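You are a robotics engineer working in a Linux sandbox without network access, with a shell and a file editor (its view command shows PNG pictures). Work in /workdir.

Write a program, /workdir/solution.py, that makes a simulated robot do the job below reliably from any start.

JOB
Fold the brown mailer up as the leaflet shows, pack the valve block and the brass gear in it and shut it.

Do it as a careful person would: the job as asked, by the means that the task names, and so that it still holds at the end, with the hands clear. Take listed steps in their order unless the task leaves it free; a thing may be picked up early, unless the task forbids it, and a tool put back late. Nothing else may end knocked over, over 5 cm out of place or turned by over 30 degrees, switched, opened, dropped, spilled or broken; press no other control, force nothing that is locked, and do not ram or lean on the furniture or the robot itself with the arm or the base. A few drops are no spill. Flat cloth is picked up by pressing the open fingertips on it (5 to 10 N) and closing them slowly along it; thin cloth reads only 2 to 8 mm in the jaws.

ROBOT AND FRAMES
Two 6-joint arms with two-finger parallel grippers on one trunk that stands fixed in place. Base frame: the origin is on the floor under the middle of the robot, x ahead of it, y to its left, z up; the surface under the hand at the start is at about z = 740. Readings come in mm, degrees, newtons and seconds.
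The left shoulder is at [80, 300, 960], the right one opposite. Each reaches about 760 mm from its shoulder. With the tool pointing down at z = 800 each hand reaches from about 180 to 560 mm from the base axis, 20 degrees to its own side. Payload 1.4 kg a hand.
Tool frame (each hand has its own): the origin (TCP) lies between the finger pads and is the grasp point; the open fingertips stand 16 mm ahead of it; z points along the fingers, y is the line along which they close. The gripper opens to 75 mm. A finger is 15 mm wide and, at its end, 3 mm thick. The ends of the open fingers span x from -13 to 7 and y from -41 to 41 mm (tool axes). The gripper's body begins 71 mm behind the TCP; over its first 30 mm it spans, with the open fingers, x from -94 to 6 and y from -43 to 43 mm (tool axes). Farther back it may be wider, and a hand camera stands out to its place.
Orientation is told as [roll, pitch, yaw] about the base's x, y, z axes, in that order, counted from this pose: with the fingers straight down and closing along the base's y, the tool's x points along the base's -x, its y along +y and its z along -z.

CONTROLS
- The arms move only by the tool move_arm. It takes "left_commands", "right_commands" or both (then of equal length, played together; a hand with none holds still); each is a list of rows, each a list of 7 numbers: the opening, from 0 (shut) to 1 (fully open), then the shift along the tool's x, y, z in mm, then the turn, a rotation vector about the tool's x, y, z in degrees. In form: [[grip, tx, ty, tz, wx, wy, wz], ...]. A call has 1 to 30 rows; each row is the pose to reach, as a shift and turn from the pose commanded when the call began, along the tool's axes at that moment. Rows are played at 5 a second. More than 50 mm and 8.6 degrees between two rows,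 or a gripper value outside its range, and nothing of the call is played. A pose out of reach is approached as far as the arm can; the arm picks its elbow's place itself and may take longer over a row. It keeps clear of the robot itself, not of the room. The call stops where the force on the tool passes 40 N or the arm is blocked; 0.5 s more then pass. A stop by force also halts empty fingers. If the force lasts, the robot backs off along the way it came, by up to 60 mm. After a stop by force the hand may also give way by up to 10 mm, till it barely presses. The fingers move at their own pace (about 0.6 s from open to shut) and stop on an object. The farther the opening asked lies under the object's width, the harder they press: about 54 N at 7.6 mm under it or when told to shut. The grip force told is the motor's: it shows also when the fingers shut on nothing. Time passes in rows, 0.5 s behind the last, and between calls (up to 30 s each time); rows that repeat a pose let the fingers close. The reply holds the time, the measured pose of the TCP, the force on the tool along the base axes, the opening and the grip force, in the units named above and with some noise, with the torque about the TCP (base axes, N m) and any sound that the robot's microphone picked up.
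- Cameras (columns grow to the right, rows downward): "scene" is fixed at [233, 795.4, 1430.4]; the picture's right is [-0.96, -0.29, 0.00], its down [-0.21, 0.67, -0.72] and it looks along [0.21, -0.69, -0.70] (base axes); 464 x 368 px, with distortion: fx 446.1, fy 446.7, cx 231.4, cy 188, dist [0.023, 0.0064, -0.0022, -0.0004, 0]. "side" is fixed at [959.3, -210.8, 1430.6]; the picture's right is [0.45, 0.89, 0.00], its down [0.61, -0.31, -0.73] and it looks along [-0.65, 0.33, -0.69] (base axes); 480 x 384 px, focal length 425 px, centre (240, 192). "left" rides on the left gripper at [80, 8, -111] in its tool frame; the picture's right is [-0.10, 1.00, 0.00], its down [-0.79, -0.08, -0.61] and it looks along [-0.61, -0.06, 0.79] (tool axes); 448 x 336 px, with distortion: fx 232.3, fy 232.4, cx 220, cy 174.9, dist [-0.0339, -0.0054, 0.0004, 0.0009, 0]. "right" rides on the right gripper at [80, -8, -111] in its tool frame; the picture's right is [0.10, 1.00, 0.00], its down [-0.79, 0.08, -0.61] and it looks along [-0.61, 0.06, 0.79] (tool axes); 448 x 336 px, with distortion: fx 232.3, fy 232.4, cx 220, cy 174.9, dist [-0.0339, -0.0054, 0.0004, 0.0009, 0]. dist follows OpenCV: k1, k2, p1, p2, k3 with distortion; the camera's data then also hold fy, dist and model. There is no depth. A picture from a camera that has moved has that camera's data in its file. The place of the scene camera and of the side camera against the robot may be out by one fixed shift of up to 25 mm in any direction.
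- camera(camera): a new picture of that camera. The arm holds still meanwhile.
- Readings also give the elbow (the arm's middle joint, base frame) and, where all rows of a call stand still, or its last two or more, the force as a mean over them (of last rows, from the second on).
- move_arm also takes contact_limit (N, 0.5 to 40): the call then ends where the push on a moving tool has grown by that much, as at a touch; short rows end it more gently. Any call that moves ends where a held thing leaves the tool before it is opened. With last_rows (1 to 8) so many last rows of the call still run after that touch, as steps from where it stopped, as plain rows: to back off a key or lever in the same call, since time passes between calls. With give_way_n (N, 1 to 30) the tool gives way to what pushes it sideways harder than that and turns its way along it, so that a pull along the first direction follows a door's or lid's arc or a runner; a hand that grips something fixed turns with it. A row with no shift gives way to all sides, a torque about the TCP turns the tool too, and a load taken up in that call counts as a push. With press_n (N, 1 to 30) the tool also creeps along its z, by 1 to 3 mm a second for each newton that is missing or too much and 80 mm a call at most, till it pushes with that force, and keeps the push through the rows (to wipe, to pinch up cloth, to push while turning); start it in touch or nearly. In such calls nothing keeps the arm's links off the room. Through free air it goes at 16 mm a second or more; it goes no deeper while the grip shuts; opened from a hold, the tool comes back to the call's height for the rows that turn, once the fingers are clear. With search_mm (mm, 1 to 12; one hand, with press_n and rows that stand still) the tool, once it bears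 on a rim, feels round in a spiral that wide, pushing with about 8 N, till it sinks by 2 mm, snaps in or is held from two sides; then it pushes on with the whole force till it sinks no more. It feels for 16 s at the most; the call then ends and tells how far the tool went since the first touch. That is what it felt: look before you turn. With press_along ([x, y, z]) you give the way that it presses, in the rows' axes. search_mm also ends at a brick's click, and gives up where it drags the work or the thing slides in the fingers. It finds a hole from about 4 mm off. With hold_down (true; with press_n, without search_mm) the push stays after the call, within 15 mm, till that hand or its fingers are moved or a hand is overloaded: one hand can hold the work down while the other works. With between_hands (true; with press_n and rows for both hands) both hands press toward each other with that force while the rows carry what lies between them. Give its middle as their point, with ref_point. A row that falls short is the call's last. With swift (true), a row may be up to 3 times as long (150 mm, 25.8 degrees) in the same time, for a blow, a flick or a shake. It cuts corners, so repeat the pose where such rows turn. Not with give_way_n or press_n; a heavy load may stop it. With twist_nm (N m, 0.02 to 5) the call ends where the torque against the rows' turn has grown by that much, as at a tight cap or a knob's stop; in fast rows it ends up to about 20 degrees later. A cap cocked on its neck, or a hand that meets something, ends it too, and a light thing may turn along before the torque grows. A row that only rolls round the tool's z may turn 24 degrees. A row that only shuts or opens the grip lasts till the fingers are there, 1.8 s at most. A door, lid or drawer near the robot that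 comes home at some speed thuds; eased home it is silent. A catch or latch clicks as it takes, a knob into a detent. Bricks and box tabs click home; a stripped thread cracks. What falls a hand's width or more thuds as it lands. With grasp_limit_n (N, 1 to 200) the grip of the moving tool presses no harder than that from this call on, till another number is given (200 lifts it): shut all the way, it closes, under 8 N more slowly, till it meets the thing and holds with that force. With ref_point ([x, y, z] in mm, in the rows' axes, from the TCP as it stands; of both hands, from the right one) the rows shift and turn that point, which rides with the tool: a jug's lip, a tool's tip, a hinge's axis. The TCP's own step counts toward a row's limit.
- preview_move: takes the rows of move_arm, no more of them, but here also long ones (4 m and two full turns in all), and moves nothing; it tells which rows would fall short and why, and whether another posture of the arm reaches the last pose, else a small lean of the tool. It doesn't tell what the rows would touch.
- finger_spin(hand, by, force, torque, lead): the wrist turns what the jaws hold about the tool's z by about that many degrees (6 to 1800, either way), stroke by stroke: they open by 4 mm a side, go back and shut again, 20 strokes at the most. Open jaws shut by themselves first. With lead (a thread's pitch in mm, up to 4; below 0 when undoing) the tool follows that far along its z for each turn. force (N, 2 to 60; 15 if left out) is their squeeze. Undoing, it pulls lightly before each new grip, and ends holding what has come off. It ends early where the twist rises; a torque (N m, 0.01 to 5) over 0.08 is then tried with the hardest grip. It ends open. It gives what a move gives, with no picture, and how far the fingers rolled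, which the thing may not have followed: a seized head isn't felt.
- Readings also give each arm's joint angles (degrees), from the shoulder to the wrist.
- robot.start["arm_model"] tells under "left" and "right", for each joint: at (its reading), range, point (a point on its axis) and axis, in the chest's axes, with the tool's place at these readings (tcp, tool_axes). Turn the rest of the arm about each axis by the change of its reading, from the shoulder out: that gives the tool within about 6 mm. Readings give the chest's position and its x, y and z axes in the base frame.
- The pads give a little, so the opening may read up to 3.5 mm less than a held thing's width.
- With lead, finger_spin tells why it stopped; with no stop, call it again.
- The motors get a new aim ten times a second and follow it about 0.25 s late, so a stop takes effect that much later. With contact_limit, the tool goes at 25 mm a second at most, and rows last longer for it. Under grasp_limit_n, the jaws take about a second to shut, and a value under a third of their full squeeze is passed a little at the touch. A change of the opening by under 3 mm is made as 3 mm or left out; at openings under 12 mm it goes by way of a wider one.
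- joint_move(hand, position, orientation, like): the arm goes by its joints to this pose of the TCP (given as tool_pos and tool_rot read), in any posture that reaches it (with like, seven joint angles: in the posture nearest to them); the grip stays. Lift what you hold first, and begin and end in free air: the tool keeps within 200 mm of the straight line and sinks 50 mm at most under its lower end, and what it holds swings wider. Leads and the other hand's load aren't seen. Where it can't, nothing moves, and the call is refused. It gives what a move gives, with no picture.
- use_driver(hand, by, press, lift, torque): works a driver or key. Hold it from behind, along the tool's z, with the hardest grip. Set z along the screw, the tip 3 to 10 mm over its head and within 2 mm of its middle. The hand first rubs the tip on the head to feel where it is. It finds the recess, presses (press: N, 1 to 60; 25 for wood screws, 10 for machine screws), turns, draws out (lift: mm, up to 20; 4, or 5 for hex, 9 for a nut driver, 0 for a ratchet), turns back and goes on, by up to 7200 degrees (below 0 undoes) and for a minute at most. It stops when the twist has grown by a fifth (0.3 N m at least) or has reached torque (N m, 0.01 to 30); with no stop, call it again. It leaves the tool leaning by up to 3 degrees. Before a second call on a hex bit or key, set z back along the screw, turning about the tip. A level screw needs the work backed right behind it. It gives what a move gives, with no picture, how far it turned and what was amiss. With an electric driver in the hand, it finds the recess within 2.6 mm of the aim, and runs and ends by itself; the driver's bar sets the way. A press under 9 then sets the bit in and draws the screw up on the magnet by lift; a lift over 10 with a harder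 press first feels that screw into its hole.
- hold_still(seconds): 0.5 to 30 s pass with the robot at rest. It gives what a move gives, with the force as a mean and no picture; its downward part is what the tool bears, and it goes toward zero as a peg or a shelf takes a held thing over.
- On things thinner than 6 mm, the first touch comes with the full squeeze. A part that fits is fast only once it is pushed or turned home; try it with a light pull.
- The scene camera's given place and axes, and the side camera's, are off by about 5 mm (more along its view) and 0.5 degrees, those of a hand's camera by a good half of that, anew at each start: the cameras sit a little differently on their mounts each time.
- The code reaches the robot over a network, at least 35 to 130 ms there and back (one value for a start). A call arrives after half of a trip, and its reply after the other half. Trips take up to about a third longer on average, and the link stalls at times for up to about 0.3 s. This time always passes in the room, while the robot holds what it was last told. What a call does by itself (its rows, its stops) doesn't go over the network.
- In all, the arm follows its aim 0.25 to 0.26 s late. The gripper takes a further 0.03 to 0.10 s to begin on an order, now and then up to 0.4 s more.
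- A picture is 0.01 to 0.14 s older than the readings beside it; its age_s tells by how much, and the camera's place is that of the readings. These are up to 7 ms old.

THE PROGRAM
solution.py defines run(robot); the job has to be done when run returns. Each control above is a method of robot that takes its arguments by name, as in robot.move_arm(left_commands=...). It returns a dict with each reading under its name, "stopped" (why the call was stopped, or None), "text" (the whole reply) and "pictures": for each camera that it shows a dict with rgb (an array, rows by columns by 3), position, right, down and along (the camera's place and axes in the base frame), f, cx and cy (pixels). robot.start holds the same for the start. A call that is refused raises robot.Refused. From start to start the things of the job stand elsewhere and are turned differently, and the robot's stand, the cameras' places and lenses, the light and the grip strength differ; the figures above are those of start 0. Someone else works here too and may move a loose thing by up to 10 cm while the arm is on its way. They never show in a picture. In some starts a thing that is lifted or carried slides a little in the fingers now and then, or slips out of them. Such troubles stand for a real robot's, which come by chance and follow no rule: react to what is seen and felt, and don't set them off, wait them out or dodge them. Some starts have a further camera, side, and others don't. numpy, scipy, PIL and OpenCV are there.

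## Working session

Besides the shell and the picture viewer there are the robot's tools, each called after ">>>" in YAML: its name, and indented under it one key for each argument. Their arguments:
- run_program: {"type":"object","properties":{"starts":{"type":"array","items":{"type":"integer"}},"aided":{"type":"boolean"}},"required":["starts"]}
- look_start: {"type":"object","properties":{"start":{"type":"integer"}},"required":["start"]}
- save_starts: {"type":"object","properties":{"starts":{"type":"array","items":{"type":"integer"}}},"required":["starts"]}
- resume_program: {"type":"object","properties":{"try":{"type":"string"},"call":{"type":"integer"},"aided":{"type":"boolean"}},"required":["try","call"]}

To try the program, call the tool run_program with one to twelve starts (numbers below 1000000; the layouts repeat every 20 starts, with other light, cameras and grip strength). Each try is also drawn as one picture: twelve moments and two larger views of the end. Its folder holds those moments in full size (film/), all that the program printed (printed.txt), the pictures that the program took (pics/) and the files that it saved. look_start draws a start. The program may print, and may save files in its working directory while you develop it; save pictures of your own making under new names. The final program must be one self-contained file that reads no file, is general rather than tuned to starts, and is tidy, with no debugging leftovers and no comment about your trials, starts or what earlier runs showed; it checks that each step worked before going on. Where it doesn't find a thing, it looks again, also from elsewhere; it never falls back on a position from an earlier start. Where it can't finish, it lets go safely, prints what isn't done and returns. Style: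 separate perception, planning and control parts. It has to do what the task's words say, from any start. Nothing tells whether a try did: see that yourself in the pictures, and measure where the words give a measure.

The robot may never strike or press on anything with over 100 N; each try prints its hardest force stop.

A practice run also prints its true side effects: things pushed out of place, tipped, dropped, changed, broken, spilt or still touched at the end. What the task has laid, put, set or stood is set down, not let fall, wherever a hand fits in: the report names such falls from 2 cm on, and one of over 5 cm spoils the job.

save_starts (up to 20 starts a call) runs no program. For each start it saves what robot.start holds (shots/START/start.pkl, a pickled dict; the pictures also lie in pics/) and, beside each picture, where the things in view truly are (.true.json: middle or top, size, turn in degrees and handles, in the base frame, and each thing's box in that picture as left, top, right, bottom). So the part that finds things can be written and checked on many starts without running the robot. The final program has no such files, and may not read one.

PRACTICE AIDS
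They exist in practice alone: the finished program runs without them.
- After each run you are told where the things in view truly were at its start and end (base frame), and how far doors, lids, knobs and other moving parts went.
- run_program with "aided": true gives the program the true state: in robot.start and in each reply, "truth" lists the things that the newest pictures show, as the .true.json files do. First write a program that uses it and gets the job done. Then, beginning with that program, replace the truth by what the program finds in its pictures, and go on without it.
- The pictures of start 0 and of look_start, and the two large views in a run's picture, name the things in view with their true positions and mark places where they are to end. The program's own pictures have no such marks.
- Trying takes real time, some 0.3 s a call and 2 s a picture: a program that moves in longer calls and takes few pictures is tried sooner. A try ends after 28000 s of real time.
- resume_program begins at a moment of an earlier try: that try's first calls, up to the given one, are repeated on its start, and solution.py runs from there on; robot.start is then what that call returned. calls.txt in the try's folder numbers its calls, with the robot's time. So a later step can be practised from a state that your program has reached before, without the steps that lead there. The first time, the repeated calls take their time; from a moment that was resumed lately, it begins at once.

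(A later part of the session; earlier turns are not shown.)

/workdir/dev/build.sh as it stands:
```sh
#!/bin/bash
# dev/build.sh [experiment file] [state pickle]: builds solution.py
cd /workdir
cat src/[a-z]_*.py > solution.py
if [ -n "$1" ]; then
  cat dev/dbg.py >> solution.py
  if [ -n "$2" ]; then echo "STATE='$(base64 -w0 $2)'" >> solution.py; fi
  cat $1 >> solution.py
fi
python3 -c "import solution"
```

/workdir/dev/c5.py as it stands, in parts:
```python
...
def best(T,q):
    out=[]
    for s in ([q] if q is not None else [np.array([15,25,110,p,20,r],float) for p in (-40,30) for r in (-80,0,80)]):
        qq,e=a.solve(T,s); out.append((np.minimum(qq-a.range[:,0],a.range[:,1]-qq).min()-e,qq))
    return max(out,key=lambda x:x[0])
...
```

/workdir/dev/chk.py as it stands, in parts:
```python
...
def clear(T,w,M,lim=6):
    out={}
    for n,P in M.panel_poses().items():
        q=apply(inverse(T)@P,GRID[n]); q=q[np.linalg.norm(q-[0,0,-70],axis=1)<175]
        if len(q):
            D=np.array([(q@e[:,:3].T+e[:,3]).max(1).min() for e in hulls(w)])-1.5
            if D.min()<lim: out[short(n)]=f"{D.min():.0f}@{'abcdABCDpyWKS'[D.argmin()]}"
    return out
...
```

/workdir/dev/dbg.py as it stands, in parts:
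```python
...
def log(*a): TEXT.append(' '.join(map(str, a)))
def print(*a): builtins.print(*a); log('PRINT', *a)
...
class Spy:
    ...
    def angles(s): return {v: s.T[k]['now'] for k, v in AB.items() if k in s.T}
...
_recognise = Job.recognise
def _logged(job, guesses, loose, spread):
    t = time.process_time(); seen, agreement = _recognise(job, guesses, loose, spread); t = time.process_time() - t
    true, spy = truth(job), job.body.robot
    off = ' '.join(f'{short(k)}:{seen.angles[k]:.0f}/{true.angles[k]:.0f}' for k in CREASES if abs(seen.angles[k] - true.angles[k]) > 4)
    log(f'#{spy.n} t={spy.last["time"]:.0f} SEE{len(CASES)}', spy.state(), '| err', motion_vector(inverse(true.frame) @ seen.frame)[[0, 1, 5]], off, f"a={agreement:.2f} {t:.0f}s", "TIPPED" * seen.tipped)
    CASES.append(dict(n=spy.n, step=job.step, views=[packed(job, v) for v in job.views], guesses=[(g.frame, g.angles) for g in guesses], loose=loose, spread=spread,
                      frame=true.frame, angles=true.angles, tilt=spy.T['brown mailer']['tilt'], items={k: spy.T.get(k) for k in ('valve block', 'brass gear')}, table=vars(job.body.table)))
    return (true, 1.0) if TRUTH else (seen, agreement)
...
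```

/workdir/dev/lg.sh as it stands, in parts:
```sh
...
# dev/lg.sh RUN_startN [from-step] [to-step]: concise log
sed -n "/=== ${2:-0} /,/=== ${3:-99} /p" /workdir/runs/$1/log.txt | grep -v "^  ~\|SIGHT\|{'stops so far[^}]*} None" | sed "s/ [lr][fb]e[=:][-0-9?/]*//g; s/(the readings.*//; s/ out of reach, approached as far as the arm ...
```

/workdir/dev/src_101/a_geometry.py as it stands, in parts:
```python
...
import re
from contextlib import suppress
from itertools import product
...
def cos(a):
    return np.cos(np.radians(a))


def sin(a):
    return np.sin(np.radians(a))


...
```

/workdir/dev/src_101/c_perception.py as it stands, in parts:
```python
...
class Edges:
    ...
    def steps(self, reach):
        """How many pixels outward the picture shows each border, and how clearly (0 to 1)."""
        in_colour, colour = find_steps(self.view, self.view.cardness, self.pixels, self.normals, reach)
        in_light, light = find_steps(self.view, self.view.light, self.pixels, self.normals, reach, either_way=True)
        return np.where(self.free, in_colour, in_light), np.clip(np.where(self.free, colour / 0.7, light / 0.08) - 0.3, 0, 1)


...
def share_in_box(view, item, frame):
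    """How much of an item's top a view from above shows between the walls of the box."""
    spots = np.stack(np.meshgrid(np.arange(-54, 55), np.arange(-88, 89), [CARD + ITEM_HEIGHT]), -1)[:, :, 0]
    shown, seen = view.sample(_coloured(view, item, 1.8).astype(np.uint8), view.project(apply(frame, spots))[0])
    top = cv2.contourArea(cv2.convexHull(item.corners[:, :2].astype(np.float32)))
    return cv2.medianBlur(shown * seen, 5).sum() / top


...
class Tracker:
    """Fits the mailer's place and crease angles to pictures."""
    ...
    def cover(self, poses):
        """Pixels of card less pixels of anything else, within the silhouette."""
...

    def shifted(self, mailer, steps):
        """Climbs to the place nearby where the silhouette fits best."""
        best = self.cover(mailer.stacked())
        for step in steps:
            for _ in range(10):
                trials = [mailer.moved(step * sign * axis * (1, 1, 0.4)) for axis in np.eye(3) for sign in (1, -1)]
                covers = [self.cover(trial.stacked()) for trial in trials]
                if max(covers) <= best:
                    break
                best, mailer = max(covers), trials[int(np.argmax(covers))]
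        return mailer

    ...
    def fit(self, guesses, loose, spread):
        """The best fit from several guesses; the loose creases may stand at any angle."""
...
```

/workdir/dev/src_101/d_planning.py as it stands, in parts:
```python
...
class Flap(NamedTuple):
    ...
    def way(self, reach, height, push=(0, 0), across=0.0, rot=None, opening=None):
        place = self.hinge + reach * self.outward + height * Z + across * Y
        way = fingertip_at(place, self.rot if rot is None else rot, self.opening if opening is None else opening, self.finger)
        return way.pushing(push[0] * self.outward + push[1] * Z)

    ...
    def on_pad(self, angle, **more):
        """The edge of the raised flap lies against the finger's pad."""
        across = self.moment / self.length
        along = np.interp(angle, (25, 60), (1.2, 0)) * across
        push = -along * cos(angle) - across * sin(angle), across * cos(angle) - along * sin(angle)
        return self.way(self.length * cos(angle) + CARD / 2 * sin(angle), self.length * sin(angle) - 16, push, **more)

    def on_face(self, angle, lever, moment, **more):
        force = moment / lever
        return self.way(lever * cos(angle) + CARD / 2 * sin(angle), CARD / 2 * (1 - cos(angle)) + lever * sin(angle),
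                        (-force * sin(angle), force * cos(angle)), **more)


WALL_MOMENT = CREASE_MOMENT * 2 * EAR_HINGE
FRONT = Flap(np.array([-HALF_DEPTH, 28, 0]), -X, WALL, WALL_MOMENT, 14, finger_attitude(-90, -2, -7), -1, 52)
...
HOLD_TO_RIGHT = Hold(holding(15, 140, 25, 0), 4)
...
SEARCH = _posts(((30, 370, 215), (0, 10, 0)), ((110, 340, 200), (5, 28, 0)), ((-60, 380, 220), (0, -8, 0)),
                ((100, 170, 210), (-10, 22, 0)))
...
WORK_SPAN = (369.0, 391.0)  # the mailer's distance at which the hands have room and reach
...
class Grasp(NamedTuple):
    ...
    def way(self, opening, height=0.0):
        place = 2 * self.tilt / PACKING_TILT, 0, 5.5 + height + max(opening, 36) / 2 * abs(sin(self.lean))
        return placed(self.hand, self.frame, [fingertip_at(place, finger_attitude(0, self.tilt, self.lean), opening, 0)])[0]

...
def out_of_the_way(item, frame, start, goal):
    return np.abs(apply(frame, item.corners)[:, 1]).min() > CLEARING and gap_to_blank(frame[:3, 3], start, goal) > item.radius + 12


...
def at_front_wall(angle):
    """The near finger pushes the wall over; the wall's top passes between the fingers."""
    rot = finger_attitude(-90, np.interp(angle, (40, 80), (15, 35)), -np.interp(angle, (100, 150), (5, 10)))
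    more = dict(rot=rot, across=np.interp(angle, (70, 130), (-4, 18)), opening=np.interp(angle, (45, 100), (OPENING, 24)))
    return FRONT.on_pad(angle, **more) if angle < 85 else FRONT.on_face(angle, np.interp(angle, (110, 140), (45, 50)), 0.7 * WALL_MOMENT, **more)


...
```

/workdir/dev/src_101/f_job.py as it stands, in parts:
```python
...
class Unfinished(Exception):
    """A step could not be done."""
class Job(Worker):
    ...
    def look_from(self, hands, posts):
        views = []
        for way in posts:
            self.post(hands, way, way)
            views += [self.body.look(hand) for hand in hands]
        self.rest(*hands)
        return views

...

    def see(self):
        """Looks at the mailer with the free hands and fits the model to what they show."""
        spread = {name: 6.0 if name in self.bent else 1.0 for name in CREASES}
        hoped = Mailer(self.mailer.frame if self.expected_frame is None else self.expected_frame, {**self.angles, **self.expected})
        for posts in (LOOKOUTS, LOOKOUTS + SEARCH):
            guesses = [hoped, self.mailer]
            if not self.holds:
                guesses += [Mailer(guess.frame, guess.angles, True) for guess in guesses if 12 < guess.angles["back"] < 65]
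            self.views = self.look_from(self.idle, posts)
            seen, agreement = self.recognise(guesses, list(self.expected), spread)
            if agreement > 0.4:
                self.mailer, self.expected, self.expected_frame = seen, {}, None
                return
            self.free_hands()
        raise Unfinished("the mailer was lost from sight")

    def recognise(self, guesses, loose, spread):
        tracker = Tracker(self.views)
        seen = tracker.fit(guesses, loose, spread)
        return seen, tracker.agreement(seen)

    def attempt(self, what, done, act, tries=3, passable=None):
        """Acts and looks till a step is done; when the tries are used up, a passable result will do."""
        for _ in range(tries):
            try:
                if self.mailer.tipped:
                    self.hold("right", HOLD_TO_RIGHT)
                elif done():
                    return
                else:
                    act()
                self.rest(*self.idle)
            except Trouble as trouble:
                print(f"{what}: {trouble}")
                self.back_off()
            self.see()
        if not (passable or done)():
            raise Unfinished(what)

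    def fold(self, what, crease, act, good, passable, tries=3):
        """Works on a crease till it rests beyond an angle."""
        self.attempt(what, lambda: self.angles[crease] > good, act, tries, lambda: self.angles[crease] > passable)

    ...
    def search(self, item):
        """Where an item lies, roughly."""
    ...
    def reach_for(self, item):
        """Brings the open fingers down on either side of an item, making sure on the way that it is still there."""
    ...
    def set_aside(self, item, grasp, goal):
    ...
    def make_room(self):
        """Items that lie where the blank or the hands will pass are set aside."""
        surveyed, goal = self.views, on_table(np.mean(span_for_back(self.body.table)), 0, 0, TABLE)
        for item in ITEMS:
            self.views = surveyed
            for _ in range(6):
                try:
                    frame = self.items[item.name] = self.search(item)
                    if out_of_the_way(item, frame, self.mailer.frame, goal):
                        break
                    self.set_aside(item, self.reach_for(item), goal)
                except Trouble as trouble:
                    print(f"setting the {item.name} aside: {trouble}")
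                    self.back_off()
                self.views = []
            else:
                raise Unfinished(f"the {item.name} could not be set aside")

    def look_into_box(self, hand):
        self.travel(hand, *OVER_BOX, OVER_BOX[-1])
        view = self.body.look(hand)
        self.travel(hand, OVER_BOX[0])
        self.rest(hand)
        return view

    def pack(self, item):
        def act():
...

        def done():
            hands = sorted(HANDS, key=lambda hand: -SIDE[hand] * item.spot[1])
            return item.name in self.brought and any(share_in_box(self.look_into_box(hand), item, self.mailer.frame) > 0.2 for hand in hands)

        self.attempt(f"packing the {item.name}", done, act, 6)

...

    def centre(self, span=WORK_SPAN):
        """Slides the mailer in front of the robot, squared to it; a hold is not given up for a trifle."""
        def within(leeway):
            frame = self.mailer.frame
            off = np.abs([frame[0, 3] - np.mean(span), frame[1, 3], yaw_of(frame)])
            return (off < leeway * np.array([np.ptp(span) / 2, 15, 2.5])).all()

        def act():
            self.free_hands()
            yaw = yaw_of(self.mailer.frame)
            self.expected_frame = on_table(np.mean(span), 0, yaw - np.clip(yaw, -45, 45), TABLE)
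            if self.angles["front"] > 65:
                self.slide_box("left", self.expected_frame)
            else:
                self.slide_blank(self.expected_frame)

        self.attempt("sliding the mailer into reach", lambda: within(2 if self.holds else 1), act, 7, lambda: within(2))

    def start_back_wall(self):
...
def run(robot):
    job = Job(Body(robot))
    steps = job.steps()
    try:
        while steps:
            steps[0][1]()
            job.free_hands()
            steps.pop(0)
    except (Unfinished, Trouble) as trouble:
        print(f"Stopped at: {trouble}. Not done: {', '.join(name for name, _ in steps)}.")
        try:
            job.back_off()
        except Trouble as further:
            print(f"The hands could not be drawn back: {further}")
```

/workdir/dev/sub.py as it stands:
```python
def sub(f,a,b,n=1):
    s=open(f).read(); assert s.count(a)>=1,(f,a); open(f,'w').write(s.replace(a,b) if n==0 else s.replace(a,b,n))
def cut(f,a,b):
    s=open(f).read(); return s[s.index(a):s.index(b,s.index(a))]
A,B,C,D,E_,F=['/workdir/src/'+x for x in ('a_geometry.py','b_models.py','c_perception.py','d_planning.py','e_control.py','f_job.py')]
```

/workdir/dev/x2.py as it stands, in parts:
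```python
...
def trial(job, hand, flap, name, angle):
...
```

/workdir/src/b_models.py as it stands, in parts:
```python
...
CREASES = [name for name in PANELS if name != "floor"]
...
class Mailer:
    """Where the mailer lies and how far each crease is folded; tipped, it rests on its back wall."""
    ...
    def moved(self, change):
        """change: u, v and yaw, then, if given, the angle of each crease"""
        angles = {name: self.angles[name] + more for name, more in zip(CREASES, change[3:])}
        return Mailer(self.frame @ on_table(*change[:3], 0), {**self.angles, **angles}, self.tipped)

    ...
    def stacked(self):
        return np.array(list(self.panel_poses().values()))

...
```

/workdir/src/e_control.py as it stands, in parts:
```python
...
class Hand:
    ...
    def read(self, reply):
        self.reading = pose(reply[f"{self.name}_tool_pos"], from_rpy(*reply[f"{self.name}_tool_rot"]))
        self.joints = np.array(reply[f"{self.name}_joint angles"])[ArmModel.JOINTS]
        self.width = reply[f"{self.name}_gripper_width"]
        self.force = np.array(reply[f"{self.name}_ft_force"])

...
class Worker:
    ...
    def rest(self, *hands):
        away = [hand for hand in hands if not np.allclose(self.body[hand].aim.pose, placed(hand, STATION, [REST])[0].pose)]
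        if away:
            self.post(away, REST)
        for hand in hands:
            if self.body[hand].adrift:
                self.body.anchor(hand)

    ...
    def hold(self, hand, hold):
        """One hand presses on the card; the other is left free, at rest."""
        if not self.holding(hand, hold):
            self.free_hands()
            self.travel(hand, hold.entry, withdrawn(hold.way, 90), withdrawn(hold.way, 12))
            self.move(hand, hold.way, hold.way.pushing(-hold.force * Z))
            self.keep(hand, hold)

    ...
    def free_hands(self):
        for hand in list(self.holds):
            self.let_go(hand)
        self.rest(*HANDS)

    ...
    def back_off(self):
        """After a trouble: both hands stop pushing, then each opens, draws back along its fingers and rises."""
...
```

```bash
cd /workdir && grep -h SEE runs/10[01]_*/log.txt | grep -o " a=0\.[0-9]*" | sort | uniq -c | head -8 | tr '\n' ' '; python3 - <<'E'
exec(open('dev/sub.py').read())
sub(A,"from contextlib import suppress","from contextlib import contextmanager, suppress")
sub(C,'''    def shifted(self, mailer, steps):
        """Climbs''','''    def relocated(self, mailer):
        """The mailer at that place in a wide ring around it where the silhouette fits best."""
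        trials = (mailer.moved((u, v, 0)) for u, v in product(range(-120, 121, 40), repeat=2))
        return max(trials, key=lambda trial: self.cover(trial.stacked()))

    def shifted(self, mailer, steps):
        """Climbs'''.replace("in a wide ring around it","of a wide grid"))
sub(D,'''    return FRONT.on_pad(angle, **more) if angle < 85 else FRONT.on_face(angle, np.interp(angle, (110, 140), (45, 50)), 0.7 * WALL_MOMENT, **more)
''','''    if angle < 85:
        return FRONT.on_pad(angle, **more)
    return FRONT.on_face(angle, np.interp(angle, (110, 140), (45, 50)), 0.7 * WALL_MOMENT, **more)
''')
s=open(F).read()
a=s.index('    def see(self):'); b=s.index('    def fold(self, what')
s=s[:a]+'''    def see(self):
        """Looks at the mailer with the free hands; if it is not as expected, with both hands and from all round."""
        for widely in (False, True, True):
            with self.recovering("looking at the mailer"):
                if widely:
                    self.free_hands()
                self.views = self.look_from(self.idle, LOOKOUTS + SEARCH if widely else LOOKOUTS)
                seen, agreement = self.recognise(widely)
                if agreement > 0.4:
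                    self.mailer, self.expected, self.expected_frame = seen, {}, None
                    return
        raise Unfinished("the mailer was lost from sight")

    def recognise(self, widely):
        """The mailer as the newest pictures show it, and how well they agree with that."""
        tracker = Tracker(self.views)
        hoped = Mailer(self.mailer.frame if self.expected_frame is None else self.expected_frame, {**self.angles, **self.expected})
        guesses, loose = [hoped, self.mailer], list(self.expected)
        if not self.holds:
            guesses += [Mailer(guess.frame, guess.angles, True) for guess in guesses if 12 < guess.angles["back"] < 65]
        spread = {name: 6.0 if name in self.bent else 1.0 for name in CREASES}
        if widely:
            guesses = [tracker.fit(guesses + [tracker.relocated(hoped)], loose, spread)]
            loose = [name for name in CREASES if name in self.bent]
        seen = tracker.fit(guesses, loose, spread)
        return seen, tracker.agreement(seen)

    # ---- trying

    @contextmanager
    def recovering(self, what):
        """A trouble ends what is being done; it is told, and the hands draw back."""
        try:
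            yield
        except Trouble as trouble:
            print(f"{what}: {trouble}")
            self.back_off()

    def attempt(self, what, done, act, tries=3, passable=None):
        """Acts and looks till a step is done; when the tries are used up, a passable result will do."""
        for _ in range(tries):
            with self.recovering(what):
                if self.mailer.tipped:
                    self.hold("right", HOLD_TO_RIGHT)
                elif done():
                    return
                else:
                    act()
                self.rest(*self.idle)
            self.see()
        if not (passable or done)():
            raise Unfinished(what)

'''+s[b:]
open(F,'w').write(s)
sub(F,'''                try:
                    frame = self.items[item.name] = self.search(item)
                    if out_of_the_way(item, frame, self.mailer.frame, goal):
                        break
                    self.set_aside(item, self.reach_for(item), goal)
                except Trouble as trouble:
                    print(f"setting the {item.name} aside: {trouble}")
                    self.back_off()
''','''                with self.recovering(f"setting the {item.name} aside"):
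                    frame = self.items[item.name] = self.search(item)
                    if out_of_the_way(item, frame, self.mailer.frame, goal):
                        break
                    self.set_aside(item, self.reach_for(item), goal)
''')
sub(F,'''            return item.name in self.brought and any(share_in_box(self.look_into_box(hand), item, self.mailer.frame) > 0.2 for hand in hands)
''','''            shares = (share_in_box(self.look_into_box(hand), item, self.mailer.frame) for hand in hands)
            return item.name in self.brought and any(share > 0.2 for share in shares)
''')
sub(F,'''    def centre(self, span=WORK_SPAN):
        """Slides the mailer in front of the robot, squared to it; a hold is not given up for a trifle."""
''','''    def centre(self, span=WORK_SPAN):
        """Slides the mailer in front of the robot, squared to it; not for a trifle if it is held or its lid is in the way."""
''')
sub(F,'''        self.attempt("sliding the mailer into reach", lambda: within(2 if self.holds else 1), act, 7, lambda: within(2))
''','''        def done():
            return within(3 if self.angles["lid"] > 15 else 2 if self.holds else 1)

        self.attempt("sliding the mailer into reach", done, act, 7, lambda: within(2))
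''')
sub(F,'''        while steps:
            steps[0][1]()
            job.free_hands()
            steps.pop(0)
''','''        while steps:
            steps[0][1]()
            with job.recovering("letting go"):
                job.free_hands()
            steps.pop(0)
''')
sub('dev/dbg.py','''def _logged(job, guesses, loose, spread):
    t = time.process_time(); seen, agreement = _recognise(job, guesses, loose, spread); t = time.process_time() - t
''','''_fit, FITS = Tracker.fit, []
def _kept_fit(tracker, *a): FITS.append(a); return _fit(tracker, *a)
Tracker.fit = _kept_fit
def _logged(job, widely):
    t = time.process_time(); seen, agreement = _recognise(job, widely); t = time.process_time() - t
    guesses, loose, spread = FITS[0]; FITS.clear()
''')
E
cat > dev/x46.py <<'E'
FIRST, LAST = 5, 99
_rec2, _done = Job.recognise, set()
def _fail_first(job, widely):
    if not widely and job.step in (6, 8, 10, 14) and (job.step, len(job.expected)) not in _done:
        _done.add((job.step, len(job.expected))); a = 77 * len(_done)
        return job.mailer, 0.0
    if widely:
        a = 77 * len(_done); job.mailer = job.mailer.moved((100 * cos(a), 100 * sin(a), 10)); job.expected_frame = None; log('WIDELY')
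    return _rec2(job, widely)
Job.recognise = _fail_first
E
grep "=== 5" runs/101_start36/log.txt; dev/build.sh dev/x46.py runs/101_start36/s5.pkl
```

```text
      1  a=0.44       2  a=0.46       1  a=0.47       2  a=0.48       2  a=0.49       4  a=0.50       5  a=0.51       3  a=0.52 === 5 left ears call 239 t=468
```

>>> resume_program:
  try: "101_start36"
  call: 239
  aided: true

```text
start 36: the program ran to its end; ended at 1437 s after 447 calls; force stops 0; side effects: none; picture: runs/102_start36/film.png
truly, at the start (base frame, mm): brown mailer middle [248.0, -48.0, 741.0], turned -125.0 degrees; valve block middle [316.0, 233.0, 748.0], turned 52.0 degrees; brown mailer inside top [251.0, -50.0, 743.0], turned -125.0 degrees; brass gear middle [354.0, -356.0, 748.0], turned -133.0 degrees; brown mailer left outer wall middle [323.0, 58.0, 741.0], turned to -0.0 degrees (shut 90.0, open 0.0); brown mailer left front ear middle [247.0, 100.0, 741.0], turned to -0.0 degrees (shut 90.0, open 0.0); brown mailer left wall top middle [344.0, 86.0, 741.0], turned to 0.0 degrees (shut 90.0, open 0.0); brown mailer left inner wall middle [363.0, 114.0, 741.0], turned to 0.0 degrees (shut 90.0, open 0.0); brown mailer front wall middle [176.0, 3.0, 741.0], turned to 0.0 degrees (shut 90.0, open 0.0); brown mailer left back ear middle [388.0, -1.0, 741.0], turned to 0.0 degrees (shut 90.0, open 0.0); brown mailer back wall middle [320.0, -99.0, 741.0], turned to -0.0 degrees (shut 90.0, open 0.0); brown mailer left lid wing middle [454.0, -60.0, 741.0], turned to 0.0 degrees (shut 90.0, open 0.0); brown mailer right front ear middle [108.0, -95.0, 741.0], turned to -0.0 degrees (shut 90.0, open 0.0); brown mailer right outer wall middle [172.0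, -154.0, 741.0], turned to -0.0 degrees (shut 90.0, open 0.0); brown mailer lid middle [390.0, -149.0, 741.0], turned to -0.0 degrees (shut 90.0, open 0.0); brown mailer right back ear middle [249.0, -196.0, 741.0], turned to 0.0 degrees (shut 90.0, open 0.0)
truly, at the end (base frame, mm): brown mailer middle [370.0, -4.0, 741.0], turned -90.0 degrees; valve block middle [371.0, 30.0, 751.0], turned 0.0 degrees; brown mailer inside top [374.0, -4.0, 743.0], turned -90.0 degrees; brass gear middle [369.0, -40.0, 751.0], turned 167.0 degrees; brown mailer right wall top middle [370.0, -99.0, 804.0], turned to 90.8 degrees (shut 90.0, open 0.0); brown mailer left wall top middle [370.0, 91.0, 805.0], turned to 88.4 degrees (shut 90.0, open 0.0); brown mailer right outer wall middle [370.0, -102.0, 773.0], turned to 89.6 degrees (shut 90.0, open 0.0); brown mailer left front ear middle [339.0, 91.0, 772.0], turned to 89.5 degrees (shut 90.0, open 0.0); brown mailer right lid wing middle [371.0, -91.0, 779.0], turned to 89.3 degrees (shut 90.0, open 0.0); brown mailer right inner wall middle [370.0, -95.0, 773.0], turned to 88.6 degrees (shut 90.0, open 0.0); brown mailer left outer wall middle [371.0, 95.0, 773.0], turned to 89.6 degrees (shut 90.0, open 0.0); brown mailer left inner wall middle [370.0, 87.0, 774.0], turned to 90.9 degrees (shut 90.0, open 0.0); brown mailer left lid wing middle [371.0, 83.0, 779.0], turned to 90.1 degrees (shut 90.0, open 0.0); brown mailer right back ear middle [401.0, -99.0, 771.0], turned to 89.5 degrees (shut 90.0, open 0.0); brown mailer left back ear middle [401.0, 91.0, 771.0], turned to 89.5 degrees (shut 90.0, open 0.0); brown mailer lid middle [371.0, -4.0, 802.0], turned to 91.1 degrees (shut 90.0, open 0.0)
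truly, parts that move: brown mailer left outer wall turns from 90 (shut) to 0 (open) degrees: -0 at the start, -4.6 to 90.4 on the way, 89.6 at the end; brown mailer left front ear turns from 90 (shut) to 0 (open) degrees: -0 at the start, -67.9 to 172 on the way, 89.5 at the end; brown mailer left wall top turns from 90 (shut) to 0 (open) degrees: 0 at the start, 0 to 90.8 on the way, 88.4 at the end; brown mailer left inner wall turns from 90 (shut) to 0 (open) degrees: 0 at the start, 0 to 110.7 on the way, 90.9 at the end; brown mailer front wall turns from 90 (shut) to 0 (open) degrees: 0 at the start, 0 to 158.3 on the way, 89.2 at the end; brown mailer left back ear turns from 90 (shut) to 0 (open) degrees: 0 at the start, 0 to 160.5 on the way, 89.5 at the end; brown mailer back wall turns from 90 (shut) to 0 (open) degrees: -0 at the start, -0 to 91.4 on the way, 91.2 at the end; brown mailer left lid wing turns from 90 (shut) to 0 (open) degrees: 0 at the start, -1.5 to 167.8 on the way, 90.1 at the end
370.4 -4.0 y-0.2 t0 L=91 T=88?
```

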